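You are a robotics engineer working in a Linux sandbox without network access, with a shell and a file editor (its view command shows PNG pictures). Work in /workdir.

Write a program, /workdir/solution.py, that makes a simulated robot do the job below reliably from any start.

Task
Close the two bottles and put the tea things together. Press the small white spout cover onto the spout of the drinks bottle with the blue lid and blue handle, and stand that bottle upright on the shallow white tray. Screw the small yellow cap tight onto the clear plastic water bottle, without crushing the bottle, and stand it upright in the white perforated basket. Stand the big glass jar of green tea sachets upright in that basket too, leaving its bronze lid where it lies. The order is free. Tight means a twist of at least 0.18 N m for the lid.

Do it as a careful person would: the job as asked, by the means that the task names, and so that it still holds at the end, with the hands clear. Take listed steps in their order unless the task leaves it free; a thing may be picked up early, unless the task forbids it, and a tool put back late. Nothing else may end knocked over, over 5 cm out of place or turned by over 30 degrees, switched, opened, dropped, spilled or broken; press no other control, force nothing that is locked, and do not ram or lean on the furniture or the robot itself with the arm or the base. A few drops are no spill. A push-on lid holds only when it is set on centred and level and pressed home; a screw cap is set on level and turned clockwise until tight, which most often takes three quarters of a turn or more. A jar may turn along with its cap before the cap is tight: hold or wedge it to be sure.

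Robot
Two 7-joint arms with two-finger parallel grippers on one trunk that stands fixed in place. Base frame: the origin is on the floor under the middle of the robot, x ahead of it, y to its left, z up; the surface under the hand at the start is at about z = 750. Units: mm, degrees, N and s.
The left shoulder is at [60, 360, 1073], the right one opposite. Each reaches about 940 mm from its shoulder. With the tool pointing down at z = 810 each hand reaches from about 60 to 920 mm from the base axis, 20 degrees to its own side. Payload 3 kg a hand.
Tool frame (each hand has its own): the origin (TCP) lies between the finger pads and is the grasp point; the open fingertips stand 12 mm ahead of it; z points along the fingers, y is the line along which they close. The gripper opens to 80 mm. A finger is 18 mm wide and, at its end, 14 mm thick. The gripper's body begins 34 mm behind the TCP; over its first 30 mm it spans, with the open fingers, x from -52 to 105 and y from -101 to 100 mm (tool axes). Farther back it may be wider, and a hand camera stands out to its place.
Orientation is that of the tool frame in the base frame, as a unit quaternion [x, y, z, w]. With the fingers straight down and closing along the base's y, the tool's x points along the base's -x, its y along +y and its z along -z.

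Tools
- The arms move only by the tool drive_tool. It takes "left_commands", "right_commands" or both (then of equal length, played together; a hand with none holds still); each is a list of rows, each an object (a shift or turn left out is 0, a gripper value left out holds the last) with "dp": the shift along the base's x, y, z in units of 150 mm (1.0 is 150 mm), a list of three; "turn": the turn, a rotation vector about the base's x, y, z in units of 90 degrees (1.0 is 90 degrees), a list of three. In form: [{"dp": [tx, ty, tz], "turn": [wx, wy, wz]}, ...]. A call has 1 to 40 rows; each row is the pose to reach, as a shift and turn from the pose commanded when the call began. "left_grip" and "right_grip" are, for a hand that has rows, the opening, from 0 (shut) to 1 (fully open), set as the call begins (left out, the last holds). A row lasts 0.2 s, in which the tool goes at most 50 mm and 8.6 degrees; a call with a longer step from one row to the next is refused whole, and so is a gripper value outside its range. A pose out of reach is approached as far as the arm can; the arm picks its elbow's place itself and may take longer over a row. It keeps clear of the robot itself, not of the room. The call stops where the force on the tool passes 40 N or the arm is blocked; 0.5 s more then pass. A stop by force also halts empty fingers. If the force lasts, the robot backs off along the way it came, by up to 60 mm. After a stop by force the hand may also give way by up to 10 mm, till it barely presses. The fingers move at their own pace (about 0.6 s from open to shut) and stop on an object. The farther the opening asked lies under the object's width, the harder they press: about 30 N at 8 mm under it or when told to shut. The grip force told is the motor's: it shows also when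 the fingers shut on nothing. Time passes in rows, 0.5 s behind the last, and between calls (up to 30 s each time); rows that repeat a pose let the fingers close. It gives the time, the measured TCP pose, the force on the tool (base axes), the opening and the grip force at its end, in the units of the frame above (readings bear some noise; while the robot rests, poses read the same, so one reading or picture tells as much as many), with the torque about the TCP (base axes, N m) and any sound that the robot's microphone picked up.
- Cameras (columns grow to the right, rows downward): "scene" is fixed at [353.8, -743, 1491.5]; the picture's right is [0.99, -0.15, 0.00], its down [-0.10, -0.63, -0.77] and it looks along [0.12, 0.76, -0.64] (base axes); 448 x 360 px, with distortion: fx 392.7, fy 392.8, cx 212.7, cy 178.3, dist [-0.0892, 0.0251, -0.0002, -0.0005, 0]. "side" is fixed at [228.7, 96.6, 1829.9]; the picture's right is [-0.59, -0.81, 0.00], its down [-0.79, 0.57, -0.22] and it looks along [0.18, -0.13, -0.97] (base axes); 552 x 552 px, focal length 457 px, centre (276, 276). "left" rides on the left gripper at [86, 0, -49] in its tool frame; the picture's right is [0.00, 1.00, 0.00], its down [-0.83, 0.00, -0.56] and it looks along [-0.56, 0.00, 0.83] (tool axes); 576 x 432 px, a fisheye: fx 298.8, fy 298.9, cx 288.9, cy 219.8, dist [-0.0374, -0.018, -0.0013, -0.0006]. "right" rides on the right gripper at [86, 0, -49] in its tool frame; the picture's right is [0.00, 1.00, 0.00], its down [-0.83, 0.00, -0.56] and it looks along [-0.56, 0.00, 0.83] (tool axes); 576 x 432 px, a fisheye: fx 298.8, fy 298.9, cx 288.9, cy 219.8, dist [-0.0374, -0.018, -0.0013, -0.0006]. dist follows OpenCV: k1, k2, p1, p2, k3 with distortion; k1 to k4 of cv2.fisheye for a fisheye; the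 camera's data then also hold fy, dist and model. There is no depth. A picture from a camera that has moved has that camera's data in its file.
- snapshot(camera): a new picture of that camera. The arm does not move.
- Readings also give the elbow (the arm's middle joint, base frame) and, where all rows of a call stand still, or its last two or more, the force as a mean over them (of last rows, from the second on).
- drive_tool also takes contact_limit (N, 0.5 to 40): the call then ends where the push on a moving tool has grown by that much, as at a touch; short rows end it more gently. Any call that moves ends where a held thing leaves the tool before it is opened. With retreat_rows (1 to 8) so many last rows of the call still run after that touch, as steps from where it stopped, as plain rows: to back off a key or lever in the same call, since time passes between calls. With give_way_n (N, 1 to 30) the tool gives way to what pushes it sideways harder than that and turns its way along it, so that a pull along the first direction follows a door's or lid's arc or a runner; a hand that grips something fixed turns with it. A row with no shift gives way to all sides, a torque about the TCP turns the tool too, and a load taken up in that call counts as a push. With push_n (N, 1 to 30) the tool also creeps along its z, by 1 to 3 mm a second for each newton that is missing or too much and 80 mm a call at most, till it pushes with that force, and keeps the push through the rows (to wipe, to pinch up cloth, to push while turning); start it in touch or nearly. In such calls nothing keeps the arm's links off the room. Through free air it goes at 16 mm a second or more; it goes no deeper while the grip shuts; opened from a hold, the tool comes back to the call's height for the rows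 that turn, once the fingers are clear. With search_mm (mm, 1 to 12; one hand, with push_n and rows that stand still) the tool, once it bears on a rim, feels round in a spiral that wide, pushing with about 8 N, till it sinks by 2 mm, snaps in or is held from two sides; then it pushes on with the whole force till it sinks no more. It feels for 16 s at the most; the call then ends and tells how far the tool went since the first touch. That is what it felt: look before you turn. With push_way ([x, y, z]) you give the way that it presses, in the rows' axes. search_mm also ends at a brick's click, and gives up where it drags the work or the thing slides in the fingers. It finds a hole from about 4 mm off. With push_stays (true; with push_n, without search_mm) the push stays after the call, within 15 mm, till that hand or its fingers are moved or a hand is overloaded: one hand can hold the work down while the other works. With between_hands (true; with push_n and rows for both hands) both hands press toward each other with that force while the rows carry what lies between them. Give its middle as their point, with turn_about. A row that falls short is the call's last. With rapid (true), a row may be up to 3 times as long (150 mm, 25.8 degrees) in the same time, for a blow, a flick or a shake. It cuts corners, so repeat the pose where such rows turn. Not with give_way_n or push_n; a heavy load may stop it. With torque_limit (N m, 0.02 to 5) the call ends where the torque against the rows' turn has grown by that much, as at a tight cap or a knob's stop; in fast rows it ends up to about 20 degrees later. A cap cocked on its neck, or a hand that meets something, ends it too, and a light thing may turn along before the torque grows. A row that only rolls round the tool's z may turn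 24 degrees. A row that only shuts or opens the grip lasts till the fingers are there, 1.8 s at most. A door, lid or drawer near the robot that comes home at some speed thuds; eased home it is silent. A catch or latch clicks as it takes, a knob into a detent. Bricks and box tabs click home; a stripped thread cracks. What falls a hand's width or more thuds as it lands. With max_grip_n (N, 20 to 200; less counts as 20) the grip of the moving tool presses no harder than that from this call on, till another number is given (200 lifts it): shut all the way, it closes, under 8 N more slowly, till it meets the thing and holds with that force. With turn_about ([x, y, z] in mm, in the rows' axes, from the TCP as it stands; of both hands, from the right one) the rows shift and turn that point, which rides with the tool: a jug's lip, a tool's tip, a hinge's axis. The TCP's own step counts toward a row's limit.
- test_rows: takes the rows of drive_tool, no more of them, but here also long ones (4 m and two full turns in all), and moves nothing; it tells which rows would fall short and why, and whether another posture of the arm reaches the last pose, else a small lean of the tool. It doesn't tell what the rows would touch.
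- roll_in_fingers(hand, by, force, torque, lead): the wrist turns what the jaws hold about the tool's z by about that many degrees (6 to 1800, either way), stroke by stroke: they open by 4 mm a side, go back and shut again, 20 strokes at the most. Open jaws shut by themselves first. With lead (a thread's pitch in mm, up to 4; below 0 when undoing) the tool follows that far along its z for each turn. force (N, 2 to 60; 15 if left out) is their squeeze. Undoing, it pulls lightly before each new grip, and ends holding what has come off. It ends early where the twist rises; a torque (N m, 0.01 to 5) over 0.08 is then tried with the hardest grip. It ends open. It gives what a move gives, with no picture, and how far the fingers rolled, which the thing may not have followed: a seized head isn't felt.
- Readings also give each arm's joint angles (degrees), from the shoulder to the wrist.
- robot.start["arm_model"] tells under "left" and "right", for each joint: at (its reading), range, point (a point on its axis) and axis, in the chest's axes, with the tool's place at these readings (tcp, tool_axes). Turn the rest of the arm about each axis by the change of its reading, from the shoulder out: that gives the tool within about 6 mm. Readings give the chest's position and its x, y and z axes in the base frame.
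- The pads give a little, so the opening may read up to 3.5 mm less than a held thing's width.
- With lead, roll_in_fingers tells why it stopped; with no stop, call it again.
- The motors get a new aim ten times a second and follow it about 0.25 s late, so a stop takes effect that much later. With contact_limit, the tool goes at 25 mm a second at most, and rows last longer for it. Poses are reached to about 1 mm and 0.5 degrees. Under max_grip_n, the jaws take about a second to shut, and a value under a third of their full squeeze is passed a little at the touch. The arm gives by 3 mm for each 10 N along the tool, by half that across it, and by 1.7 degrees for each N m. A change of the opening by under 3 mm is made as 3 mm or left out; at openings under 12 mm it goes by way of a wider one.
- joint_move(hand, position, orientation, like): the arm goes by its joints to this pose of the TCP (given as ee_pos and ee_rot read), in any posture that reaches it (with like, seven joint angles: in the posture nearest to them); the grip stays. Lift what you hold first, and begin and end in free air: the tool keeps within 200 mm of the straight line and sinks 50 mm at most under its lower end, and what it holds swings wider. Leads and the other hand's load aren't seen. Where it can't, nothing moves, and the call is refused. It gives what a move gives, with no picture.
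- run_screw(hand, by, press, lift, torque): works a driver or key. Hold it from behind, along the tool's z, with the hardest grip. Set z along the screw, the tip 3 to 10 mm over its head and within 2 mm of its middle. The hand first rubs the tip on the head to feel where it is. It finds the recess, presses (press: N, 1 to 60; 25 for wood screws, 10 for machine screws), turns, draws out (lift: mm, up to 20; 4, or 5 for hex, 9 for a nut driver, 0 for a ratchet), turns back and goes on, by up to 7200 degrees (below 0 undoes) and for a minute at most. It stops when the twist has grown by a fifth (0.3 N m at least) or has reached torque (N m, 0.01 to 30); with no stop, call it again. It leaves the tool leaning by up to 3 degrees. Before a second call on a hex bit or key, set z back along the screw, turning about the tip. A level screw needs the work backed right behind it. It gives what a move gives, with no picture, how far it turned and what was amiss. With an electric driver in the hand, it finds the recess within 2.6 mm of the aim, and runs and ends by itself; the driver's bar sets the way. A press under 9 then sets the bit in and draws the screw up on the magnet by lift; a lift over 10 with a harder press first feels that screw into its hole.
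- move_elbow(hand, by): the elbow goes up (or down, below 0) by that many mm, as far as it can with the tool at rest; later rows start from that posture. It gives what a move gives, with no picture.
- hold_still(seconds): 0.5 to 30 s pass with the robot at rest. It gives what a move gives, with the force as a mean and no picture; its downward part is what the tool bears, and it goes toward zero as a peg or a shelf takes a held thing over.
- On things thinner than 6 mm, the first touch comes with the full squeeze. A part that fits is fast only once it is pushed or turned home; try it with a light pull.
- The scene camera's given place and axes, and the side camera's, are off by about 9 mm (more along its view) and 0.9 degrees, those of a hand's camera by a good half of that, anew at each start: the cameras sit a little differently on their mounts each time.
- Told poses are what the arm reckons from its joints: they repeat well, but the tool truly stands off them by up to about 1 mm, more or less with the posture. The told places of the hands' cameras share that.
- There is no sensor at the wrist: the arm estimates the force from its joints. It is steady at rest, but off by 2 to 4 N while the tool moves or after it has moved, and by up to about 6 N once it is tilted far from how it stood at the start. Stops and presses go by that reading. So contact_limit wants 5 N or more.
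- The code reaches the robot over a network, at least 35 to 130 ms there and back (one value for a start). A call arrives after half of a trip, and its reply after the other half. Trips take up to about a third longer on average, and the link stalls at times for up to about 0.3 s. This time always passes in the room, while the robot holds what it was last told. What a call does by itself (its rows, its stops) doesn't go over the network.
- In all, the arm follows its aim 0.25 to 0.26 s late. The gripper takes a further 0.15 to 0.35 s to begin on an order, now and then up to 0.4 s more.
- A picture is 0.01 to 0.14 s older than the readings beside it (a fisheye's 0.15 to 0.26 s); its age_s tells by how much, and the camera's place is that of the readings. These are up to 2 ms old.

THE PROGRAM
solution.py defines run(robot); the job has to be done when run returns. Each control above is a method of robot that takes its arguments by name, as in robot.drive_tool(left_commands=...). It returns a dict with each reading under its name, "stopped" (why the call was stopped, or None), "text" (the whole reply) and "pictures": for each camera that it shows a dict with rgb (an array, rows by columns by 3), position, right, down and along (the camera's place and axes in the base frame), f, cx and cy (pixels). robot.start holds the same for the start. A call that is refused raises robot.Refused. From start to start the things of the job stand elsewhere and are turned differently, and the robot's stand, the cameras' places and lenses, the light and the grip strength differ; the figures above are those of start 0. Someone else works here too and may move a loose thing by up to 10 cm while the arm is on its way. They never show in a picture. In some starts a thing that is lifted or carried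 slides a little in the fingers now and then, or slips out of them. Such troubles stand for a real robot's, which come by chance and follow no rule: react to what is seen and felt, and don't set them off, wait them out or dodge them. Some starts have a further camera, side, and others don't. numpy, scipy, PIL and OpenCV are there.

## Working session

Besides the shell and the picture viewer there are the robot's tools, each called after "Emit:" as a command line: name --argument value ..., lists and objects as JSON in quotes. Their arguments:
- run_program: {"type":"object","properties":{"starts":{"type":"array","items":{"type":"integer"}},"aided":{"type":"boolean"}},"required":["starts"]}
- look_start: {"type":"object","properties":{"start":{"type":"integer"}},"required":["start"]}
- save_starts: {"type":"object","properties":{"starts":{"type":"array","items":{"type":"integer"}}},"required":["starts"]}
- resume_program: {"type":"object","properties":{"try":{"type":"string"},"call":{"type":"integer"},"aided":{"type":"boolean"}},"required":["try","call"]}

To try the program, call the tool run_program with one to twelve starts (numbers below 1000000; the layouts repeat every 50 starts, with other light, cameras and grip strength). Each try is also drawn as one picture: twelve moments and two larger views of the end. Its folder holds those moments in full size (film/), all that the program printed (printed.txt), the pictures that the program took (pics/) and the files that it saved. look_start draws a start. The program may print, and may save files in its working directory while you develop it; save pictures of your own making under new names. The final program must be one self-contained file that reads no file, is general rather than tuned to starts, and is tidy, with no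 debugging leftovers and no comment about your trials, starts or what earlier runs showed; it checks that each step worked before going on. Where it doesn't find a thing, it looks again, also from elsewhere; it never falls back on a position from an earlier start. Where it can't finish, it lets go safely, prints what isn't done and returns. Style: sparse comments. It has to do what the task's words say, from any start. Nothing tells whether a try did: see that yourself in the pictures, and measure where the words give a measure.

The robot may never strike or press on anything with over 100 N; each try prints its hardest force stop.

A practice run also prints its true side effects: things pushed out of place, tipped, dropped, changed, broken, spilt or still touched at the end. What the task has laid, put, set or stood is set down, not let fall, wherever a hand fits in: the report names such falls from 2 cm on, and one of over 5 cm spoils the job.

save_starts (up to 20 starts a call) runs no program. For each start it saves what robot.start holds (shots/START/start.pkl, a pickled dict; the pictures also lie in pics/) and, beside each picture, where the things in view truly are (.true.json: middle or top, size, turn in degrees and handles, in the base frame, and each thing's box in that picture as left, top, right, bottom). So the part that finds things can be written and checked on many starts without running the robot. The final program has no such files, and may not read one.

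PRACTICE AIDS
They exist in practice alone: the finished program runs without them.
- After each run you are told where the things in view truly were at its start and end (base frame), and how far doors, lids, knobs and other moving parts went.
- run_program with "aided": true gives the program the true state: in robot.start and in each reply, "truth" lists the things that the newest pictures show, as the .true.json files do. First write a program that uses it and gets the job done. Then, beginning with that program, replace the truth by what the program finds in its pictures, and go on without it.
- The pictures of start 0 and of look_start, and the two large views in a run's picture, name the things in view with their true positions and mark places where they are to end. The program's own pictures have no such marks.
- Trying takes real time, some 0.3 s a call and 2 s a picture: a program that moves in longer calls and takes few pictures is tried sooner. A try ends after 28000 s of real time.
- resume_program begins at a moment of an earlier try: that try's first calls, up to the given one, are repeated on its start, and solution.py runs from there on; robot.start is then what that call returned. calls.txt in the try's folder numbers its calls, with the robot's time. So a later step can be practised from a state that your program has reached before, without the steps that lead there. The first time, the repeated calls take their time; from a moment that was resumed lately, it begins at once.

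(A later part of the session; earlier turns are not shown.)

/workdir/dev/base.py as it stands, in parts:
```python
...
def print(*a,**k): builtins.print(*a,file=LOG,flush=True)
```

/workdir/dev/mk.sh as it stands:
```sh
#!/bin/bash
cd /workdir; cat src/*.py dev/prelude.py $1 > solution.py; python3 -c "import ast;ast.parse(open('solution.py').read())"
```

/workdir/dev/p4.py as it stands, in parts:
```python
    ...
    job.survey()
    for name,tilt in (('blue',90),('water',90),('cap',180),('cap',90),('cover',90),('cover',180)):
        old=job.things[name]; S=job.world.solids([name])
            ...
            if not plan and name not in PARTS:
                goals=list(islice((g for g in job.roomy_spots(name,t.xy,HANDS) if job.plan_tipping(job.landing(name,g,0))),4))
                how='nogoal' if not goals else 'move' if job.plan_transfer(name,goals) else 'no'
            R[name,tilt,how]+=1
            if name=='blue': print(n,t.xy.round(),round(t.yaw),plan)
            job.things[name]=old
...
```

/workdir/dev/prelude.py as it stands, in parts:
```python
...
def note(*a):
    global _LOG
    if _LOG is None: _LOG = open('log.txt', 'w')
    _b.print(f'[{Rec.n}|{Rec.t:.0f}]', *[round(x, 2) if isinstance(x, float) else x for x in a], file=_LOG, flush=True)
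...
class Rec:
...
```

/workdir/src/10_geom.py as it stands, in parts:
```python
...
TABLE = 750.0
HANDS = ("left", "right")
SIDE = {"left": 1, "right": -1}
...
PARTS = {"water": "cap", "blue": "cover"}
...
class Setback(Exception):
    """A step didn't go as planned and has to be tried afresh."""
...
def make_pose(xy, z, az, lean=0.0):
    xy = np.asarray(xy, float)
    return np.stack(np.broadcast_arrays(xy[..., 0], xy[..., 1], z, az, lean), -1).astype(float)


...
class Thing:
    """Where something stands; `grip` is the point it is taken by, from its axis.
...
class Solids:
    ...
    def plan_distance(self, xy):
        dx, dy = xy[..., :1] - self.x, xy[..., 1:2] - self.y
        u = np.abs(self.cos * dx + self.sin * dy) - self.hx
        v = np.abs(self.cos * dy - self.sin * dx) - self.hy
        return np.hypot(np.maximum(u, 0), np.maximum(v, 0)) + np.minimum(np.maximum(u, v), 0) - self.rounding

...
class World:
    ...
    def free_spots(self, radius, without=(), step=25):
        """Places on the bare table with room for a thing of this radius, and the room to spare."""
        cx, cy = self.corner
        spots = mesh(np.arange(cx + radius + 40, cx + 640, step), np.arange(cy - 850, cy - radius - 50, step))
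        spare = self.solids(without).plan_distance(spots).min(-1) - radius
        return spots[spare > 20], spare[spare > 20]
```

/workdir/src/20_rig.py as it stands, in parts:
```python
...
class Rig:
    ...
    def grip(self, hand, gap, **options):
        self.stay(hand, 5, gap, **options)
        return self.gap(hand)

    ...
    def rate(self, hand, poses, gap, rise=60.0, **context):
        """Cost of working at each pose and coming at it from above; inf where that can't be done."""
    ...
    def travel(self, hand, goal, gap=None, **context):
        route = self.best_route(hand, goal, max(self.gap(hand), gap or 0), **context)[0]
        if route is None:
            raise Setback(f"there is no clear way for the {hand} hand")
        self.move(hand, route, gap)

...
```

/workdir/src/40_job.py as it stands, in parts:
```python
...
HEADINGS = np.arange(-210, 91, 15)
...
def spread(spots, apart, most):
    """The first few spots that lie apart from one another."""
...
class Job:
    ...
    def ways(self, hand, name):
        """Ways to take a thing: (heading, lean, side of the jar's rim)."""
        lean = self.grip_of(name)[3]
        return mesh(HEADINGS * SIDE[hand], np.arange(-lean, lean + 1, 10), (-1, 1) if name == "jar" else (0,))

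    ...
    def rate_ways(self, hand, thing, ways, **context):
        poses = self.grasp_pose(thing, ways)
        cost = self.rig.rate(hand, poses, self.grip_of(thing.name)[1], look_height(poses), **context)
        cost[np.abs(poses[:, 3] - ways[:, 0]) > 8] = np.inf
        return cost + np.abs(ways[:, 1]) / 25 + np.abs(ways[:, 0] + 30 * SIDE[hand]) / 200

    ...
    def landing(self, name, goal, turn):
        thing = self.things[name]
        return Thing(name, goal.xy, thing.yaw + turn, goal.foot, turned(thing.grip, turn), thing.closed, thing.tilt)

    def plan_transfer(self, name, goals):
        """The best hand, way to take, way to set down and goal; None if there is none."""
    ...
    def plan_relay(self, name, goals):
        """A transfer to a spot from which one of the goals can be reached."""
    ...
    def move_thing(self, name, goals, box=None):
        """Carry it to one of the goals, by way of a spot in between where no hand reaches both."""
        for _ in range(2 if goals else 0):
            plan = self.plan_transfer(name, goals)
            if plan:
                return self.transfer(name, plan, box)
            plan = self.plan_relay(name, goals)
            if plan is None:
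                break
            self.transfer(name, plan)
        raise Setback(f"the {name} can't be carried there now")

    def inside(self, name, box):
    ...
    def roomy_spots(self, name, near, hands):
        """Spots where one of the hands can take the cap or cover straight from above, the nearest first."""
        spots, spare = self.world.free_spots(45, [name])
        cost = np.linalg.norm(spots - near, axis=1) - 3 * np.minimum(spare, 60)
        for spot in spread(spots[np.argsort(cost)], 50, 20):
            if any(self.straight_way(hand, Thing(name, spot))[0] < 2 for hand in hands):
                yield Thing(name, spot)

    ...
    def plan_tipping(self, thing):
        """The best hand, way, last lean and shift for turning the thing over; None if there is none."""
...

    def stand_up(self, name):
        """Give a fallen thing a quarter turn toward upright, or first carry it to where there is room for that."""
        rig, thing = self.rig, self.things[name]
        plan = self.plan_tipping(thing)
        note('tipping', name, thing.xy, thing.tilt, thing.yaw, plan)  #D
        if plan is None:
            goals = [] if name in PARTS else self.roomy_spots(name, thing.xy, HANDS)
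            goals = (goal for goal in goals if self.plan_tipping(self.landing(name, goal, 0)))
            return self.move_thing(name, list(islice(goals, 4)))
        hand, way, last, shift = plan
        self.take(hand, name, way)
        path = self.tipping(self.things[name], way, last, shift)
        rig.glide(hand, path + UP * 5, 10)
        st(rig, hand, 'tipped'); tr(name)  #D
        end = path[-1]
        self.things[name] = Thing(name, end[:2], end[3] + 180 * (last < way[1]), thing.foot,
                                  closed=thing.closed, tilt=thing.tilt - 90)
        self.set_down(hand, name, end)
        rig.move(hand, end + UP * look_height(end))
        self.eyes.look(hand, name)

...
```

View /workdir/view/nb.png

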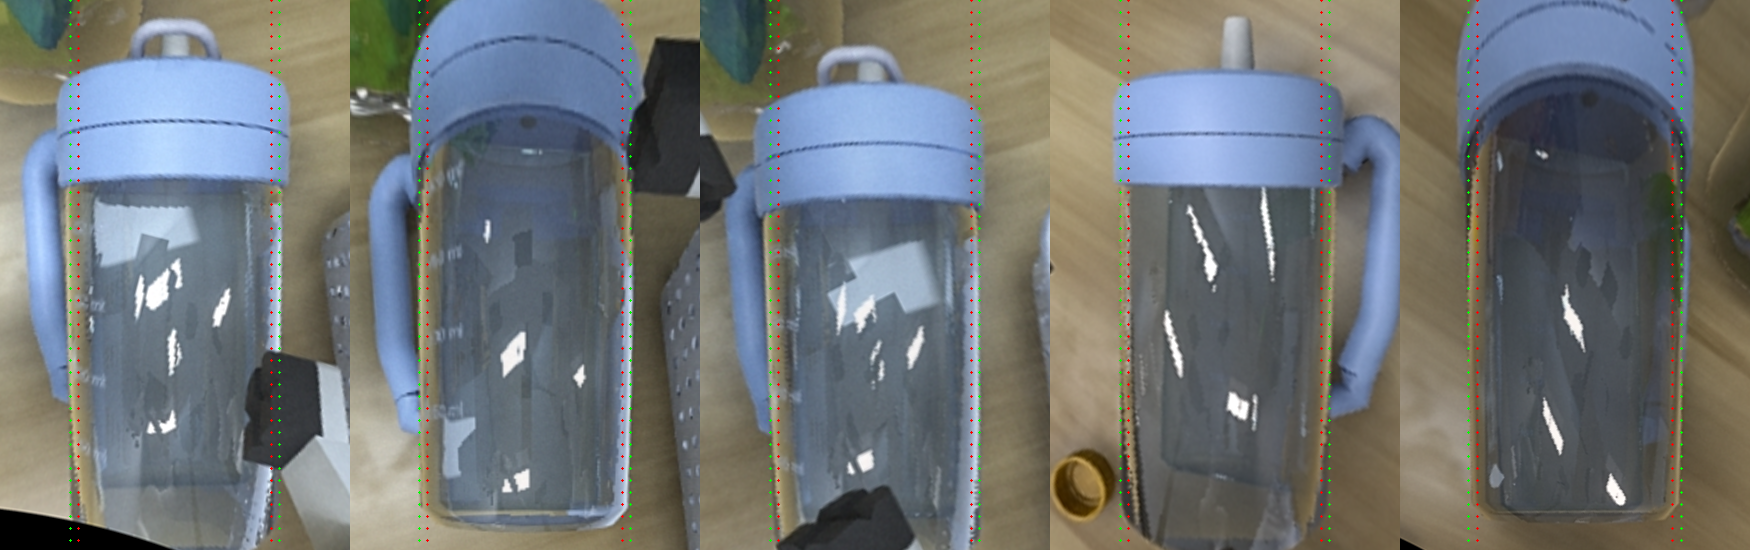

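```bash
cd /workdir && python3 - <<'E'
p='src/40_job.py'; s=open(p).read()
def rep(a,b,n=1):
    global s
    assert s.count(a)==n,(a,s.count(a)); s=s.replace(a,b)
rep('''        if plan is None:
            goals = [] if name in PARTS else self.roomy_spots(name, thing.xy, HANDS)
            goals = (goal for goal in goals if self.plan_tipping(self.landing(name, goal, 0)))
            return self.move_thing(name, list(islice(goals, 4)))
''','''        if plan is None:
            return self.move_thing(name, [] if name in PARTS else list(islice(self.tipping_spots(thing), 5)))
''')
rep('''    def stand_up(self, name):''','''    def tipping_spots(self, part):
        """Where, and how turned, a fallen cap or cover could be turned over."""
        spots, spare = self.world.free_spots(25, [part.name])
        cost = np.linalg.norm(spots - part.xy, axis=1) - 3 * np.minimum(spare, 100)
        for spot in spread(spots[np.argsort(cost)], 50, 40):
            plan = self.plan_tipping(Thing(part.name, spot, tilt=180))
            if plan:
                yield Thing(part.name, spot, plan[1][0], tilt=part.tilt)

    def stand_up(self, name):''')
open(p,'w').write(s)
p='dev/p4.py'; s=open(p).read()
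rep("goals=list(islice((g for g in job.roomy_spots(name,t.xy,HANDS) if job.plan_tipping(job.landing(name,g,0))),4))","goals=list(islice(job.tipping_spots(t),5))")
rep("(('blue',90),('water',90),('cap',180),('cap',90),('cover',90),('cover',180))","(('cap',180),('cover',90))")
rep("'move' if job.plan_transfer(name,goals) else 'no'","'move' if job.plan_transfer(name,goals) else 'relay' if job.plan_relay(name,goals) else 'nopick' if not any(np.isfinite(job.rate_ways(h,t,job.ways(h,name),target=name)).any() for h in HANDS) else 'no'")
rep("R[name,tilt,how]+=1","R[name,tilt,how]+=1\n            if how in('no','nogoal','nopick'): print(n,name,how,t.xy.round(),round(t.yaw),job.world.corner,S.plan_distance(t.xy).min().round())")
open(p,'w').write(s)
E
cd dev; OMP_NUM_THREADS=1 timeout 570 python3 p4.py
```

```text
0 cap nopick [617. 240.] -128 [250. 445.] 18.0
0 cover nopick [456.  22.] -71 [250. 445.] 17.0
0 cover nopick [490.  63.] 169 [250. 445.] 56.0
2 cap nopick [568. 383.] 44 [250. 445.] 37.0
2 cover nopick [574. -51.] 109 [250. 445.] 40.0
4 cover nopick [457.  20.] -6 [350. 395.] 45.0
4 cover nopick [605. -97.] 32 [350. 395.] 26.0
6 cover nopick [733. -23.] 112 [350. 395.] 34.0
6 cover nopick [471. 183.] -88 [350. 395.] 39.0
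6 cover nopick [732.  -6.] -45 [350. 395.] 24.0
8 cover nopick [699.  -8.] 105 [350. 445.] 47.0
12 cover nopick [841. 311.] 37 [350. 495.] 27.0
14 cover nopick [772.   5.] -132 [400. 445.] 31.0
16 cap nopick [687. -28.] 165 [300. 395.] 29.0
16 cover nopick [ 524. -181.] -168 [300. 395.] 19.0
16 cover nopick [664. -63.] -13 [300. 395.] 33.0
18 cover nopick [456. 137.] 47 [250. 445.] 41.0
20 cover nopick [556. 147.] -156 [300. 395.] 16.0
22 cover nopick [610.  34.] -109 [250. 445.] 58.0
24 cover nopick [552.  34.] -122 [200. 495.] 43.0
24 cover nopick [494. 219.] -107 [200. 495.] 23.0
24 cover nopick [549. 101.] 41 [200. 495.] 77.0
26 cap nopick [510. -87.] 53 [200. 395.] 27.0
26 cover nopick [339. -68.] -36 [200. 395.] 18.0
26 cover nopick [ 708. -183.] -119 [200. 395.] 30.0
26 cover nopick [593.  34.] -147 [200. 395.] 72.0
28 cap nopick [846. 243.] 75 [400. 445.] 21.0
28 cover nopick [709.  21.] 20 [400. 445.] 29.0
28 cover nopick [729.  -5.] 93 [400. 445.] 16.0
('cap', 180, 'move') 42
('cap', 180, 'nopick') 5
('cap', 180, 'tip') 13
('cover', 90, 'move') 26
('cover', 90, 'nopick') 24
('cover', 90, 'tip') 10
409.9586594104767
```

```bash
cd /workdir && cat > dev/e16.py <<'E'


def run(robot):
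    """The whole job, but the cap and the cover are let fall until they land other than upright."""
    rng = np.random.default_rng(int(sum(robot.start['left_ee_pos']) * 10))
    robot = Rec(robot); job = Job(robot); rig = job.rig
    fell, fetch = Counter(), job.fetch
    def dropping(h, n):
        fetch(h, n)
        if fell[n] < 3 and not fell[n, 'over']:
            fell[n] += 1
            spots, spare = job.world.free_spots(50); spot = spots[(np.linalg.norm(spots - (560, 50), axis=1) - 3 * spare + rng.uniform(0, 60, len(spots))).argmin()]
            for lean in (-70, -55, -40, 0):
                for az in rng.permutation(HEADINGS) * SIDE[h]:
                    p = make_pose(spot, TABLE + (45 if n == 'cover' else rng.uniform(70, 130)), az, lean)
                    if rig.rate(h, p[None], 60)[0] < 3:
                        with suppress(Setback):
                            rig.travel(h, p); rig.grip(h, 60); note('DROP', n, p); raise StopIteration
    def fetch2(h, n):
        try: dropping(h, n)
        except StopIteration: raise Setback('dropped on purpose')
    job.fetch = fetch2
    up = job.stand_up
    def stand(n): fell[n, 'over'] = 1; up(n)
    job.stand_up = stand
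    job.run()
E
dev/mk.sh dev/e16.py
```

```text
(no output)
```

Emit:
run_program --starts '[55,58,64]' --aided true

```text
start 55: the program ran to its end; ended at 1164 s after 498 calls; force stops 0; side effects: none; picture: runs/025_start55/film.png
truly, at the start (base frame, mm): blue bottle lid middle [621.0, -210.0, 920.0], turned 146.0 degrees; water bottle middle [777.0, 292.0, 856.0], turned -155.0 degrees; blue drinks bottle middle [605.0, -198.0, 831.0], turned 146.0 degrees; shallow white tray middle [330.0, 293.0, 761.0], turned -90.0 degrees; white basket top [310.0, -152.0, 753.0], turned -107.0 degrees; big glass jar middle [655.0, 11.0, 850.0], turned -90.0 degrees; green bag of rice crackers middle [695.0, -470.0, 1145.0], turned -88.0 degrees; controller thumb stick middle [588.0, -330.0, 802.0], turned to 0.0 degrees (shut 0.0, open 22.0); controller menu button middle [579.0, -309.0, 796.0], slid to -0.0 (shut 0.0, open 1.0); controller power button middle [568.0, -321.0, 796.0], slid to -0.0 (shut 0.0, open 1.0); big parcel middle [699.0, -545.0, 1015.0], turned -93.0 degrees; game controller middle [539.0, -324.0, 773.0], turned -88.0 degrees; controller grip button middle [529.0, -318.0, 770.0], slid to -0.0 (shut 0.0, open 3.0); tall carton inner long flap middle [726.0, 441.0, 1288.0], turned to 168.3 degrees (shut 0.0, open 175.0); big white box middle [591.0, -535.0, 827.0], turned -92.0 degrees; tea sachet middle [666.0, -17.0, 818.0], turned 31.0 degrees
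truly, at the end (base frame, mm): blue bottle lid middle [327.0, 293.0, 924.0], turned 146.0 degrees; water bottle middle [288.0, -218.0, 859.0], turned -165.0 degrees; blue drinks bottle middle [311.0, 305.0, 835.0], turned 146.0 degrees; shallow white tray middle [330.0, 293.0, 761.0], turned -90.0 degrees; white basket top [310.0, -152.0, 753.0], turned -107.0 degrees; big glass jar middle [322.0, -110.0, 853.0], turned -94.0 degrees; white spout cover middle [330.0, 300.0, 939.0], turned -47.0 degrees; lid middle [288.0, -218.0, 963.0], turned 180.0 degrees; tall carton near short flap middle [634.0, 618.0, 1276.0], turned to -0.0 degrees (shut 0.0, open 175.0); green bag of rice crackers middle [703.0, -478.0, 1145.0], turned -87.0 degrees
truly, parts that move: controller thumb stick turns from 0 (shut) to 22 (open) degrees: 0 at the start, 0 to 0 on the way, 0 at the end; controller menu button slides from 0 (shut) to 1 (open) mm: -0 at the start, -0 to -0 on the way, -0 at the end; controller power button slides from 0 (shut) to 1 (open) mm: -0 at the start, -0 to -0 on the way, -0 at the end; controller grip button slides from 0 (shut) to 3 (open) mm: -0 at the start, -0 to -0 on the way, -0 at the end; tall carton inner long flap turns from 0 (shut) to 175 (open) degrees: 168.3 at the start, 168.3 to 168.3 on the way, 168.3 at the end; tall carton near short flap turns from 0 (shut) to 175 (open) degrees: -0 at the start, -0 to -0 on the way, -0 at the end
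setback (screw the cap tight onto the water bottle): dropped on purpose
setback (screw the cap tight onto the water bottle): the cap has moved or turned over
setback (press the cover onto the spout): dropped on purpose
setback (press the cover onto the spout): the cover has moved or turned over

start 58: the program ran to its end; ended at 1180 s after 500 calls; force stops 0; side effects: none; picture: runs/025_start58/film.png
truly, at the start (base frame, mm): blue bottle lid middle [758.0, -171.0, 920.0], turned -10.0 degrees; water bottle middle [795.0, 169.0, 856.0], turned -138.0 degrees; blue drinks bottle middle [778.0, -176.0, 831.0], turned -10.0 degrees; shallow white tray middle [462.0, 331.0, 761.0], turned -30.0 degrees; white basket top [544.0, -173.0, 753.0], turned -175.0 degrees; big glass jar middle [805.0, -38.0, 850.0], turned -90.0 degrees; white plastic basket middle [544.0, -173.0, 790.0], turned -175.0 degrees; tall carton inner long flap middle [876.0, 391.0, 1288.0], turned to 168.3 degrees (shut 0.0, open 175.0)
truly, at the end (base frame, mm): blue bottle lid middle [461.0, 333.0, 924.0], turned -10.0 degrees; water bottle middle [470.0, 150.0, 857.0], turned -138.0 degrees; blue drinks bottle middle [481.0, 328.0, 835.0], turned -10.0 degrees; shallow white tray middle [462.0, 331.0, 761.0], turned -30.0 degrees; white basket top [544.0, -173.0, 753.0], turned -175.0 degrees; big glass jar middle [588.0, -169.0, 853.0], turned -86.0 degrees; white spout cover middle [462.0, 325.0, 939.0], turned 56.0 degrees
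truly, parts that move: tall carton inner long flap turns from 0 (shut) to 175 (open) degrees: 168.3 at the start, 168.3 to 168.3 on the way, 168.3 at the end; controller thumb stick turns from 0 (shut) to 22 (open) degrees: 0 at the start, 0 to 0 on the way, 0 at the end; controller grip button slides from 0 (shut) to 3 (open) mm: -0 at the start, -0 to -0 on the way, -0 at the end; controller menu button slides from 0 (shut) to 1 (open) mm: -0 at the start, -0 to -0 on the way, -0 at the end; controller power button slides from 0 (shut) to 1 (open) mm: -0 at the start, -0 to -0 on the way, -0 at the end; tall carton near short flap turns from 0 (shut) to 175 (open) degrees: -0 at the start, -0 to -0 on the way, -0 at the end
setback (screw the cap tight onto the water bottle): dropped on purpose
setback (screw the cap tight onto the water bottle): the cap has moved or turned over
setback (stand up the fallen cap): the cap can't be carried there now
setback (stand up the fallen cap): the cap can't be carried there now
setback (press the cover onto the spout): dropped on purpose
setback (press the cover onto the spout): the cover has moved or turned over
setback (stand up the fallen cap): the cap can't be carried there now
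setback (stand up the fallen cap): the cap can't be carried there now
setback (stand up the fallen cap): there is no way to carry the cap
not done: stand up the fallen cap
not done: screw the cap tight onto the water bottle
not done: stand the water bottle in the basket

start 64: the program ran to its end; ended at 919 s after 384 calls; force stops 0; side effects: none; picture: runs/025_start64/film.png
truly, at the start (base frame, mm): blue bottle lid middle [788.0, -215.0, 920.0], turned -62.0 degrees; water bottle middle [907.0, 158.0, 856.0], turned 22.0 degrees; blue drinks bottle middle [796.0, -234.0, 831.0], turned -62.0 degrees; shallow white tray middle [549.0, 251.0, 761.0], turned -89.0 degrees; white basket top [481.0, -339.0, 753.0], turned -93.0 degrees; big glass jar middle [855.0, -38.0, 850.0], turned -90.0 degrees; green bag of rice crackers middle [896.0, -520.0, 1145.0], turned -88.0 degrees; lid middle [730.0, 150.0, 756.0], turned -90.0 degrees; white spout cover middle [690.0, 40.0, 765.0], turned -90.0 degrees; tea sachet middle [812.0, -27.0, 819.0], turned 79.0 degrees; tea sachet middle [848.0, -6.0, 818.0], turned -154.0 degrees; tea sachet middle [823.0, -43.0, 822.0], turned -79.0 degrees; tall carton inner long flap middle [926.0, 391.0, 1288.0], turned to 168.3 degrees (shut 0.0, open 175.0); biscuit tub lid middle [967.0, 389.0, 1025.0], turned -90.0 degrees; tea sachet middle [851.0, -44.0, 821.0], turned 79.0 degrees; tea sachet middle [875.0, -35.0, 817.0], turned 34.0 degrees
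truly, at the end (base frame, mm): blue bottle lid middle [550.0, 250.0, 924.0], turned -62.0 degrees; water bottle middle [595.0, -8.0, 856.0], turned 23.0 degrees; blue drinks bottle middle [559.0, 232.0, 835.0], turned -62.0 degrees; shallow white tray middle [549.0, 251.0, 761.0], turned -89.0 degrees; white basket top [481.0, -339.0, 753.0], turned -93.0 degrees; big glass jar middle [485.0, -297.0, 853.0], turned -49.0 degrees; tea sachet middle [446.0, -319.0, 822.0], turned 122.0 degrees; tea sachet middle [452.0, -308.0, 822.0], turned -47.0 degrees
truly, parts that move: tall carton inner long flap turns from 0 (shut) to 175 (open) degrees: 168.3 at the start, 168.3 to 168.3 on the way, 168.3 at the end; controller thumb stick turns from 0 (shut) to 22 (open) degrees: 0 at the start, 0 to 0 on the way, 0 at the end; controller grip button slides from 0 (shut) to 3 (open) mm: -0 at the start, -0 to -0 on the way, -0 at the end; controller menu button slides from 0 (shut) to 1 (open) mm: -0 at the start, -0 to -0 on the way, -0 at the end; controller power button slides from 0 (shut) to 1 (open) mm: -0 at the start, -0 to -0 on the way, -0 at the end
setback (screw the cap tight onto the water bottle): dropped on purpose
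setback (screw the cap tight onto the water bottle): the cap has moved or turned over
setback (stand up the fallen cap): the cap can't be carried there now
setback (stand up the fallen cap): the cap can't be carried there now
setback (stand up the fallen cap): the cap can't be carried there now
setback (stand up the fallen cap): the cap can't be carried there now
setback (stand up the fallen cap): the cap can't be carried there now
not done: stand up the fallen cap
not done: screw the cap tight onto the water bottle
not done: stand the water bottle in the basket
```

```bash
cd /workdir && for s in 55 58 64; do echo == $s; grep -E "STEP|DROP|tipp|SETBACK|see (cap|cover)|transfer|set down|MOVED|STOP|T (cap|cover)|station|HEARD|push|touch" runs/025_start$s/log.txt | grep -v "STOP the twist" | cut -c1-200 | awk '{ if ($0 ~ /see /) { if ($0 ~ /TILT/) print } else print }' | head -70; done
```

```text
== 55
[30|59] STEP screw the cap tight onto the water bottle
[30|59] transfer water left [60.  0.  0.] [60.  0.  0.] [777.8 292.5] [448. 370.]
[37|100] set down water True [ 0.  -0.2  1.4 -0.  -0. ] 25.5
[40|106] station [447.3 370.6] right 100.0 -135
[48|123] MOVED lid [528.0, 200.0, 817.0] -> [494.0, 201.0, 923.0] yaw -90.0 131.0 tilt 24 L [494.2, 198.0, 929.4] R [260.2, -530.1, 1149.7]
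[49|126] MOVED lid [494.0, 201.0, 923.0] -> [595.0, 172.0, 818.0] yaw 131.0 89.0 tilt 70 L [589.3, 170.6, 821.3] R [260.2, -530.2, 1149.7]
[50|128] MOVED lid [595.0, 172.0, 818.0] -> [554.0, 161.0, 756.0] yaw 89.0 147.0 tilt 180 L [589.3, 170.6, 821.3] R [260.2, -530.2, 1149.6]
[50|128] DROP cap [ 590.   170.   821.3 -165.   -70. ]
[50|128] SETBACK dropped on purpose File "solution.py", line 1830, in fetch2
[68|170] STEP screw the cap tight onto the water bottle
[68|170] station [448.3 371. ] right 100.0 -135
[70|178]   see cap [554.6 160.6]  TILT 180 yaw 0 score 1.93 [ 0.6 -0.4] 
[70|178] SETBACK the cap has moved or turned over grasp = self.take(hand, name, way)
[90|222]   see cap [553.8 161.8]  TILT 180 yaw 0 score 2.69 [2.7] [-0.2  0.8] 
[90|222] STEP stand up the fallen cap
[90|222] tipping cap [553.8 161.8] 180 0.0 None
[90|222] transfer cap right [90.  0.  0.] [90.  0.  0.] [553.8 161.8] [565. 195.]
[92|238]   see cap [554.1 162.2]  TILT 180 yaw 0 score 1.88 [0.1 1.2] 
[94|239]   see cap [553.9 162.4]  TILT 180 yaw 0 score 1.87 [-0.1  1.4] 
[98|247] set down cap True [-0.2  0.2  0.2 -0.   0.1] 30.4
[117|289]   see cap [564.9 194.1]  TILT 180 yaw -1 score 2.69 [2.7] [-0.1  1.1] 
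[117|289] STEP stand up the fallen cap
[117|289] tipping cap [564.9 194.1] 180 -0.57 ('left', array([-135,  -46,    0]), 30, 0)
[119|298]   see cap [565.4 194.4]  TILT 180 yaw -1 score 1.99 [0.4 1.4] 
[121|299]   see cap [565.2 194.1]  TILT 180 yaw -1 score 1.91 [0.2 1.1] 
[127|313] MOVED lid [564.0, 194.0, 757.0] -> [558.0, 187.0, 773.0] yaw 147.0 137.0 tilt 104 L [565.5, 193.6, 775.4] R [260.0, -528.7, 1149.6]
[127|313] tipped left [ 565.5  193.6  775.4 -135.5   30.1] F [-0.7, 0.5, 0.4] M [-0.09, -0.33, -0.22] gap 30.4 gf 31.3 q [ -46   62   59  115  -35   54 -104] 
[127|313]     T cap [558.0, 187.0, 773.0] yaw 137.0 tilt 104 [753.0, 793.0]
[128|314] set down cap True [ 0.1 -0.2 -0.8  0.   0.1] 30.4
[129|316] MOVED lid [558.0, 187.0, 767.0] -> [556.0, 198.0, 766.0] yaw 138.0 137.0 tilt 90 L [565.3, 193.9, 768.8] R [260.0, -528.7, 1149.6]
[132|319]   see cap [555.6 197.5]  TILT 90 yaw -133 score 2.19 [-0.4 -0.5] 
[155|370]   see cap [555.6 197.9]  TILT 90 yaw -133 score 2.45 [2.4] [-0.4 -0.1] 
[155|370] STEP stand the jar in the basket
[155|370] transfer jar left [-30.   0.   1.] [-30.   0.   1.] [654.7  10.2] [ 323.2 -109.5]
[164|397] set down jar True [ 0.1  0.3  0.5 -0.   0.1] 5.2
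[183|437]   see cap [555.5 198. ]  TILT 90 yaw -132 score 2.49 [2.5] [-0.5  0. ] 
[183|437] STEP stand the drinks bottle on the tray
[183|437] transfer blue right [30.  0.  0.] [30.  0.  0.] [ 622.2 -209.1] [328.9 293.4]
[193|466] set down blue True [ 0.2  0.9 -0.1 -0.  -0.1] 10.8
[215|514]   see cap [555.6 197.9]  TILT 90 yaw -132 score 2.48 [2.5] [-0.4 -0.1] 
[215|514] STEP press the cover onto the spout
[223|534] MOVED white spout cover [490.0, 89.0, 826.0] -> [620.0, 13.0, 791.0] yaw -89.0 19.0 tilt 70 L [259.7, 530.1, 1150.1] R [615.3, 20.5, 794.5]
[224|536] MOVED white spout cover [620.0, 13.0, 791.0] -> [611.0, 29.0, 765.0] yaw 19.0 59.0 tilt 180 L [259.7, 530.1, 1150.1] R [615.3, 20.5, 794.6]
[224|536] DROP cover [615.  20. 795. 120. -70.]
[224|536] SETBACK dropped on purpose File "solution.py", line 1830, in fetch2
[242|580]   see cap [555.8 198.4]  TILT 90 yaw -133 score 2.53 [2.5] [-0.2  0.4] 
[242|580] STEP press the cover onto the spout
[244|589]   see cover [611.1  29.2]  TILT 180 yaw 0 score 2.77 [0.1 0.2] 
[244|589] SETBACK the cover has moved or turned over grasp = self.take(hand, name, way)
[264|634]   see cap [555.8 198.4]  TILT 90 yaw -134 score 2.5 [2.5] [-0.2  0.4] 
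[264|634]   see cover [611.   29.3]  TILT 180 yaw 0 score 2.69 [2.7] [0.  0.3] 
[264|634] STEP stand up the fallen cover
[264|634] tipping cover [611.   29.3] 180 0.0 ('right', array([105, -46,   0]), 30, 0)
[266|646]   see cover [609.9  30.1]  TILT 180 yaw 0 score 2.08 [-1.1  1.1] 
[268|647]   see cover [610.2  30.1]  TILT 180 yaw 0 score 1.88 [-0.8  1.1] 
[271|658] MOVED white spout cover [610.0, 29.0, 766.0] -> [611.0, 30.0, 771.0] yaw 59.0 30.0 tilt 107 L [260.3, 530.0, 1149.5] R [610.9, 29.6, 773.4]
[271|658] STOP stopped in row 33 (right hand): the arm was blocked; the commanded pose is now the measured one
[271|658] tipped right [610.9  29.6 773.4 104.8  27.2] F [-0.3, -3.2, -0.2] M [0.29, 0.05, -0.24] gap 22.0 gf 30.9 q [-17  67  53  99 -38  34 -60] stopped in row 33 (right hand): the arm was blocked; 
[271|658]     T cover [611.0, 30.0, 771.0] yaw 30.0 tilt 107 [751.0, 791.0]
[272|659] STOP stopped in row 4 (right hand): the arm was blocked; the commanded pose is now the measured one
[272|659] set down cover True [-0.6  1.   1.2  0.2 -1.6] 22.0
[273|661] MOVED white spout cover [610.0, 31.0, 766.0] -> [601.0, 29.0, 762.0] yaw 30.0 14.0 tilt 90 L [260.2, 530.2, 1149.5] R [609.6, 31.2, 768.2]
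[276|664]   see cover [600.4  30.5]  TILT 90 yaw 104 score 2.55 [-0.6  1.5] 
[296|708]   see cap [555.7 198.3]  TILT 90 yaw -132 score 2.52 [2.5] [-0.3  0.3] 
[296|708]   see cover [601.   28.3]  TILT 90 yaw 104 score 2.93 [2.9] [ 0.  -0.7] 
[296|708] STEP stand up the fallen cover
[296|708] tipping cover [601.   28.3] 90 104.06 ('left', array([-75,  30,   0]), -46, 0)
[298|717]   see cover [601.   29.8]  TILT 90 yaw 104 score 2.9 [0.  0.8] 
[302|729] MOVED white spout cover [601.0, 29.0, 762.0] -> [600.0, 34.0, 771.0] yaw 18.0 -76.0 tilt 14 L [600.7, 30.0, 773.5] R [260.6, -529.9, 1150.3]
[302|729] tipped left [600.7  30.  773.5 -76.3 -46.2] F [2.4, -1.6, 0.4] M [0.36, 0.27, 0.28] gap 22.0 gf 31.1 q [ 57  68 -28  63  -1  90 -40] 
== 58
[30|61] STEP screw the cap tight onto the water bottle
[30|61] transfer water left [-30.   0.   0.] [-30.   0.   0.] [795.8 168.6] [473.  147.5]
[37|97] set down water True [ 0.2 -0.5  0.2 -0.1  0.2] 25.5
[40|104] station [473.4 149.3] right 80.0 -135
[48|120] MOVED lid [680.0, 150.0, 817.0] -> [543.0, 29.0, 865.0] yaw -90.0 169.0 tilt 70 L [539.8, 22.6, 867.7] R [259.5, -530.2, 1150.1]
[49|122] MOVED lid [543.0, 29.0, 865.0] -> [524.0, -5.0, 756.0] yaw 169.0 107.0 tilt 180 L [539.8, 22.6, 867.8] R [259.6, -530.1, 1150.1]
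[49|122] HEARD ['heard: thud']
[49|122] DROP cap [ 540.    22.5  867.5 -120.   -70. ]
[49|122] SETBACK dropped on purpose File "solution.py", line 1830, in fetch2
[66|159] STEP screw the cap tight onto the water bottle
[66|159] station [468.9 149.1] right 80.0 -135
[68|167]   see cap [525.   -6.9]  TILT 180 yaw 0 score 1.81 [ 1.  -1.9] 
[68|167] SETBACK the cap has moved or turned over grasp = self.take(hand, name, way)
[88|214]   see cap [524.8  -5.4]  TILT 180 yaw 0 score 2.53 [2.5] [ 0.8 -0.4] 
[88|214] STEP stand up the fallen cap
[88|214] tipping cap [524.8  -5.4] 180 0.0 None
[88|214] SETBACK the cap can't be carried there now ~~~~~~~~~~~~~~~^^^^^^^^^^^^^^^^^^^^^^^^^^^^^^^^^^^^^^^^^^^^^^^^^^^^^^^^^^^^^^^^^^^^^^^^^^^
[110|270]   see cap [524.6  -4.7]  TILT 180 yaw 0 score 2.5 [2.5] [0.6 0.3] 
[110|270] STEP stand up the fallen cap
[110|270] tipping cap [524.6  -4.7] 180 0.0 None
[110|270] SETBACK the cap can't be carried there now ~~~~~~~~~~~~~~~^^^^^^^^^^^^^^^^^^^^^^^^^^^^^^^^^^^^^^^^^^^^^^^^^^^^^^^^^^^^^^^^^^^^^^^^^^^
[129|312]   see cap [524.3  -4.3]  TILT 180 yaw 0 score 2.53 [2.5] [0.3 0.7] 
[129|312] STEP stand the jar in the basket
[129|312] transfer jar right [90.  0.  1.] [90.  0.  1.] [805. -39.] [ 587.6 -168.4]
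[138|338] set down jar True [ 0.  -0.4  0.7 -0.   0.2] 4.8
[160|389]   see cap [524.1  -4.4]  TILT 180 yaw 0 score 2.5 [2.5] [0.1 0.6] 
[160|389] STEP stand the drinks bottle on the tray
[160|389] transfer blue right [30. 10.  0.] [30. 10.  0.] [ 757.  -172.2] [462.2 332.2]
[170|417] set down blue True [-0.3  0.7  0.8 -0.   0.1] 10.8
[189|457]   see cap [524.1  -4.7]  TILT 180 yaw 0 score 2.47 [2.5] [0.1 0.3] 
[189|457] STEP press the cover onto the spout
[197|477] MOVED white spout cover [640.0, 40.0, 826.0] -> [685.0, 93.0, 790.0] yaw -90.0 -1.0 tilt 55 L [689.9, 97.9, 795.5] R [260.7, -530.2, 1150.1]
[198|480] MOVED white spout cover [685.0, 93.0, 790.0] -> [709.0, 116.0, 765.0] yaw -1.0 -106.0 tilt 180 L [690.0, 97.9, 795.5] R [260.5, -530.4, 1150.1]
[198|480] DROP cover [690.   97.5 795.   45.  -55. ]
[198|480] SETBACK dropped on purpose File "solution.py", line 1830, in fetch2
[221|536]   see cap [524.3  -4.8]  TILT 180 yaw 0 score 2.58 [2.6] [0.3 0.2] 
[221|536] STEP press the cover onto the spout
[223|544]   see cover [709.4 115.7]  TILT 180 yaw 0 score 2.49 [ 0.4 -0.3] 
[223|544] SETBACK the cover has moved or turned over grasp = self.take(hand, name, way)
[246|591]   see cap [524.6  -4.5]  TILT 180 yaw 0 score 2.45 [2.4] [0.6 0.5] 
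[246|591]   see cover [709.3 116.1]  TILT 180 yaw 0 score 2.75 [2.8] [0.3 0.1] 
[246|591] STEP stand up the fallen cover
[246|591] tipping cover [709.3 116.1] 180 0.0 ('left', array([-105,  -46,    0]), 30, 0)
[248|601]   see cover [707.8 113.8]  TILT 180 yaw 0 score 1.98 [-1.2 -2.2] 
[252|604]   see cover [708.2 114. ]  TILT 180 yaw 0 score 1.88 [-0.8 -2. ] 
[255|615] MOVED white spout cover [709.0, 116.0, 766.0] -> [708.0, 113.0, 772.0] yaw -106.0 -109.0 tilt 104 L [708.0, 113.6, 772.6] R [259.8, -530.1, 1149.2]
[255|615] tipped left [ 708.   113.6  772.6 -105.3   30. ] F [1.0, -1.2, -2.4] M [0.04, 0.04, -0.19] gap 22.5 gf 24.1 q [-23  66  47  89 -18  43 -87] 
[255|615]     T cover [708.0, 113.0, 772.0] yaw -109.0 tilt 104 [756.0, 787.0]
[256|616] set down cover True [ 0.3  0.  -0.7 -0.3 -0. ] 22.5
[257|618] MOVED white spout cover [708.0, 114.0, 765.0] -> [706.0, 113.0, 762.0] yaw -109.0 166.0 tilt 90 L [708.4, 114.0, 766.2] R [259.9, -530.1, 1149.2]
[260|620]   see cover [706.  112.1]  TILT 90 yaw -105 score 1.72 [-0.  -0.9] 
[283|666]   see cap [524.3  -4.5]  TILT 180 yaw 0 score 2.51 [2.5] [0.3 0.5] 
[283|666]   see cover [706.1 112.7]  TILT 90 yaw -105 score 2.62 [2.6] [ 0.1 -0.3] 
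[283|666] STEP stand up the fallen cover
[283|666] tipping cover [706.1 112.7] 90 -105.0 ('left', array([-105,  -46,    0]), 30, 0)
[285|680]   see cover [704.9 110.1]  TILT 90 yaw -105 score 2.05 [-1.1 -2.9] 
[287|681]   see cover [705.2 111.4]  TILT 90 yaw -104 score 1.99 [-0.8 -1.6] 
[291|694] MOVED white spout cover [706.0, 113.0, 762.0] -> [704.0, 107.0, 773.0] yaw 169.0 82.0 tilt 15 L [705.2, 111.4, 774.4] R [259.7, -529.5, 1150.0]
[291|694] tipped left [ 705.2  111.4  774.4 -104.2   29.8] F [0.5, -1.9, -0.7] M [0.19, -0.05, -0.13] gap 22.3 gf 24.0 q [-33  80  64  88 -47  51 -72] 
[291|694]     T cover [704.0, 107.0, 773.0] yaw 82.0 tilt 15 [755.0, 791.0]
[292|695] set down cover True [-0.6  0.   0.1 -0.1  0.1] 22.3
[293|697] MOVED white spout cover [703.0, 107.0, 768.0] -> [705.0, 114.0, 765.0] yaw 82.0 86.0 tilt 0 L [704.6, 111.4, 769.2] R [259.7, -529.5, 1150.0]
[315|756]   see cap [524.6  -4.7]  TILT 180 yaw 0 score 2.54 [2.5] [0.6 0.3] 
[315|756] STEP stand up the fallen cap
[315|756] tipping cap [524.6  -4.7] 180 0.0 None
[315|756] SETBACK the cap can't be carried there now ~~~~~~~~~~~~~~~^^^^^^^^^^^^^^^^^^^^^^^^^^^^^^^^^^^^^^^^^^^^^^^^^^^^^^^^^^^^^^^^^^^^^^^^^^^
[337|814]   see cap [524.3  -4.5]  TILT 180 yaw 0 score 2.5 [2.5] [0.3 0.5] 
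[337|814] STEP stand up the fallen cap
[337|814] tipping cap [524.3  -4.5] 180 0.0 None
[337|814] SETBACK the cap can't be carried there now ~~~~~~~~~~~~~~~^^^^^^^^^^^^^^^^^^^^^^^^^^^^^^^^^^^^^^^^^^^^^^^^^^^^^^^^^^^^^^^^^^^^^^^^^^^
== 64
[30|60] STEP screw the cap tight onto the water bottle
[30|60] transfer water left [-15.  30.   0.] [-15.  30.   0.] [907.3 157.8] [598.   -7.5]
[37|98] set down water True [-0.2  0.1  0.9  0.  -0. ] 26.0
[40|105] station [598.6  -7.3] right 80.0 -135
[49|122] MOVED lid [730.0, 150.0, 817.0] -> [546.0, 93.0, 1015.0] yaw -90.0 146.0 tilt 54 L [545.2, 86.8, 1019.6] R [260.1, -530.4, 1149.5]
[50|125] MOVED lid [546.0, 93.0, 1015.0] -> [495.0, 72.0, 826.0] yaw 146.0 117.0 tilt 70 L [489.9, 67.0, 828.2] R [260.0, -530.5, 1149.6]
[51|127] MOVED lid [495.0, 72.0, 826.0] -> [466.0, 42.0, 756.0] yaw 117.0 -180.0 tilt 180 L [489.9, 67.0, 828.1] R [260.0, -530.4, 1149.6]
[51|127] DROP cap [ 490.    67.5  827.9 -135.   -70. ]
[51|127] SETBACK dropped on purpose File "solution.py", line 1830, in fetch2
[72|169] STEP screw the cap tight onto the water bottle
[72|169] station [595.1  -8.5] left -80.0 45
[74|176]   see cap [467.8  42.2]  TILT 180 yaw 0 score 1.97 [1.8 0.2] 
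[74|176] SETBACK the cap has moved or turned over grasp = self.take(hand, name, way)
[91|219]   see cap [465.2  41.5]  TILT 180 yaw 0 score 2.93 [2.9] [-0.8 -0.5] 
[91|219] STEP stand up the fallen cap
[91|219] tipping cap [465.2  41.5] 180 0.0 None
[91|219] transfer cap left [0. 0. 0.] [15.  0.  0.] [465.2  41.5] [465.  117.5]
[93|232]   see cap [467.   42.8]  TILT 180 yaw 0 score 1.91 [1.  0.8] 
[95|233]   see cap [467.4  42.3]  TILT 180 yaw 0 score 1.83 [1.4 0.3] 
[99|242] set down cap True [ 0.7 -0.8 -0.3  0.   0. ] 30.4
[124|300]   see cap [463.5 116.3]  TILT 180 yaw 15 score 1.88 [1.9] [-0.5 -0.7] 
[124|300] STEP stand up the fallen cap
[124|300] tipping cap [463.5 116.3] 180 15.17 ('right', array([165, -46,   0]), 30, 0)
[127|311]   see cap [464.6 117.2]  TILT 180 yaw 15 score 2.08 [0.6 0.2] 
[129|312]   see cap [463.8 115.7]  TILT 180 yaw 15 score 1.97 [-0.2 -1.3] 
[133|324] MOVED lid [464.0, 116.0, 757.0] -> [455.0, 117.0, 770.0] yaw -165.0 -127.0 tilt 104 L [260.0, 530.3, 1149.1] R [464.9, 114.9, 774.8]
[133|324] tipped right [464.9 114.9 774.8 165.2  29.9] F [-1.0, -1.1, -1.4] M [0.19, -0.22, -0.14] gap 30.4 gf 43.2 q [   1   64   51   94  -25   59 -110] 
[133|324]     T cap [455.0, 117.0, 770.0] yaw -127.0 tilt 104 [748.0, 793.0]
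[134|325] set down cap True [-0.  -0.5  1.5  0.1  0.3] 30.4
[135|327] MOVED lid [454.0, 118.0, 767.0] -> [461.0, 123.0, 766.0] yaw -127.0 -103.0 tilt 90 L [260.0, 530.3, 1149.1] R [463.8, 115.2, 771.1]
[138|330]   see cap [461.2 122.8]  TILT 90 yaw 169 score 2.08 [ 0.2 -0.2] 
[156|388]   see cap [459.7 122.3]  TILT 90 yaw 167 score 1.7 [1.7] [-1.3 -0.7] 
[156|388] STEP stand the jar in the basket
[156|388] transfer jar right [ 0. 20. -1.] [45. 20. -1.] [858.5 -39.5] [ 484.1 -296.4]
[166|418] set down jar True [-0.6 -0.4  6.3  0.1  0.1] 4.7
[167|419] set down jar True [-0.3 -0.6  6.1  0.1 -0.1] 4.7
[192|474]   see cap [460.2 122.3]  TILT 90 yaw 167 score 1.77 [1.8] [-0.8 -0.7] 
[192|474] STEP stand the drinks bottle on the tray
[192|474] transfer blue right [30.  0.  0.] [30.  0.  0.] [ 787.6 -215.9] [548.5 250.3]
[202|503] set down blue True [0.1 0.6 0.3 0.  0. ] 10.5
[224|553]   see cap [459.8 122. ]  TILT 90 yaw 167 score 1.73 [1.7] [-1.2 -1. ] 
[224|553] STEP press the cover onto the spout
[224|553] transfer cover left [ 60. -30.   0.] [ 60. -30.   0.] [689.8  39.4] [735.  142.5]
[232|575] set down cover True [ 0.9  0.5 -0.2  0.   0. ] 22.6
[260|623] touch [543.9 244.1 968.  -30.3   0. ] left [544.5 244.1 968.1 -30.3   0.1] F [-1.0, 0.4, -0.1] M [0.06, -0.18, 0.03] gap 0.0 gf 33.3 q [ 21   0  -7 136   0  45 -17] stopped in row 10 (left h
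[260|623]     T cover [543.0, 245.0, 940.0] yaw -75.0 tilt 0 [925.0, 956.0]
[261|625] push15  left [544.7 243.9 967.8 -30.3   0.4] F [-1.3, -0.5, 15.2] M [0.18, -0.08, -0.05] gap 0.0 gf 33.5 q [ 21   0  -7 136   0  44 -17] 
[261|625]     T cover [544.0, 245.0, 940.0] yaw -75.0 tilt 0 [924.0, 956.0]
[262|627] push22  left [545.7 243.7 967.6 -30.3   0.4] F [-3.3, 0.0, 21.7] M [0.19, 0.0, -0.03] gap 0.0 gf 33.5 q [ 21   0  -7 136   0  44 -17] 
[262|627]     T cover [545.0, 244.0, 940.0] yaw -75.0 tilt 0 [924.0, 956.0]
[263|629] HEARD ['heard: snap']
[263|629] push30 heard: snap left [546.  243.6 966.6 -30.3   0.4] F [-4.6, 1.1, 31.7] M [0.3, 0.12, -0.02] gap 0.0 gf 33.5 q [ 21   0  -7 136   0  44 -17] 
[263|629]     T cover [545.0, 244.0, 939.0] yaw -75.0 tilt 0 [923.0, 954.0]
[284|667]   see cap [460.  121.6]  TILT 90 yaw 166 score 1.78 [1.8] [-1.  -1.4] 
[284|667] STEP stand up the fallen cap
[284|667] tipping cap [460.  121.6] 90 165.94 None
[284|667] SETBACK the cap can't be carried there now ~~~~~~~~~~~~~~~^^^^^^^^^^^^^^^^^^^^^^^^^^^^^^^^^^^^^^^^^^^^^^^^^^^^^^^^^^^^^^^^^^^^^^^^^^^
[306|725]   see cap [459.1 121.6]  TILT 90 yaw 168 score 1.7 [1.7] [-1.9 -1.4] 
[306|725] STEP stand up the fallen cap
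[306|725] tipping cap [459.1 121.6] 90 167.5 None
[306|725] SETBACK the cap can't be carried there now ~~~~~~~~~~~~~~~^^^^^^^^^^^^^^^^^^^^^^^^^^^^^^^^^^^^^^^^^^^^^^^^^^^^^^^^^^^^^^^^^^^^^^^^^^^
[322|762]   see cap [459.7 122. ]  TILT 90 yaw 167 score 1.75 [1.7] [-1.3 -1. ] 
[322|762] STEP stand up the fallen cap
[322|762] tipping cap [459.7 122. ] 90 166.88 None
[322|762] SETBACK the cap can't be carried there now ~~~~~~~~~~~~~~~^^^^^^^^^^^^^^^^^^^^^^^^^^^^^^^^^^^^^^^^^^^^^^^^^^^^^^^^^^^^^^^^^^^^^^^^^^^
[343|818]   see cap [459.4 121.6]  TILT 90 yaw 168 score 1.65 [1.7] [-1.6 -1.4] 
[343|818] STEP stand up the fallen cap
[343|818] tipping cap [459.4 121.6] 90 167.5 None
[343|818] SETBACK the cap can't be carried there now ~~~~~~~~~~~~~~~^^^^^^^^^^^^^^^^^^^^^^^^^^^^^^^^^^^^^^^^^^^^^^^^^^^^^^^^^^^^^^^^^^^^^^^^^^^
[362|866]   see cap [459.7 122.7]  TILT 90 yaw 168 score 1.8 [1.8] [-1.3 -0.3] 
```

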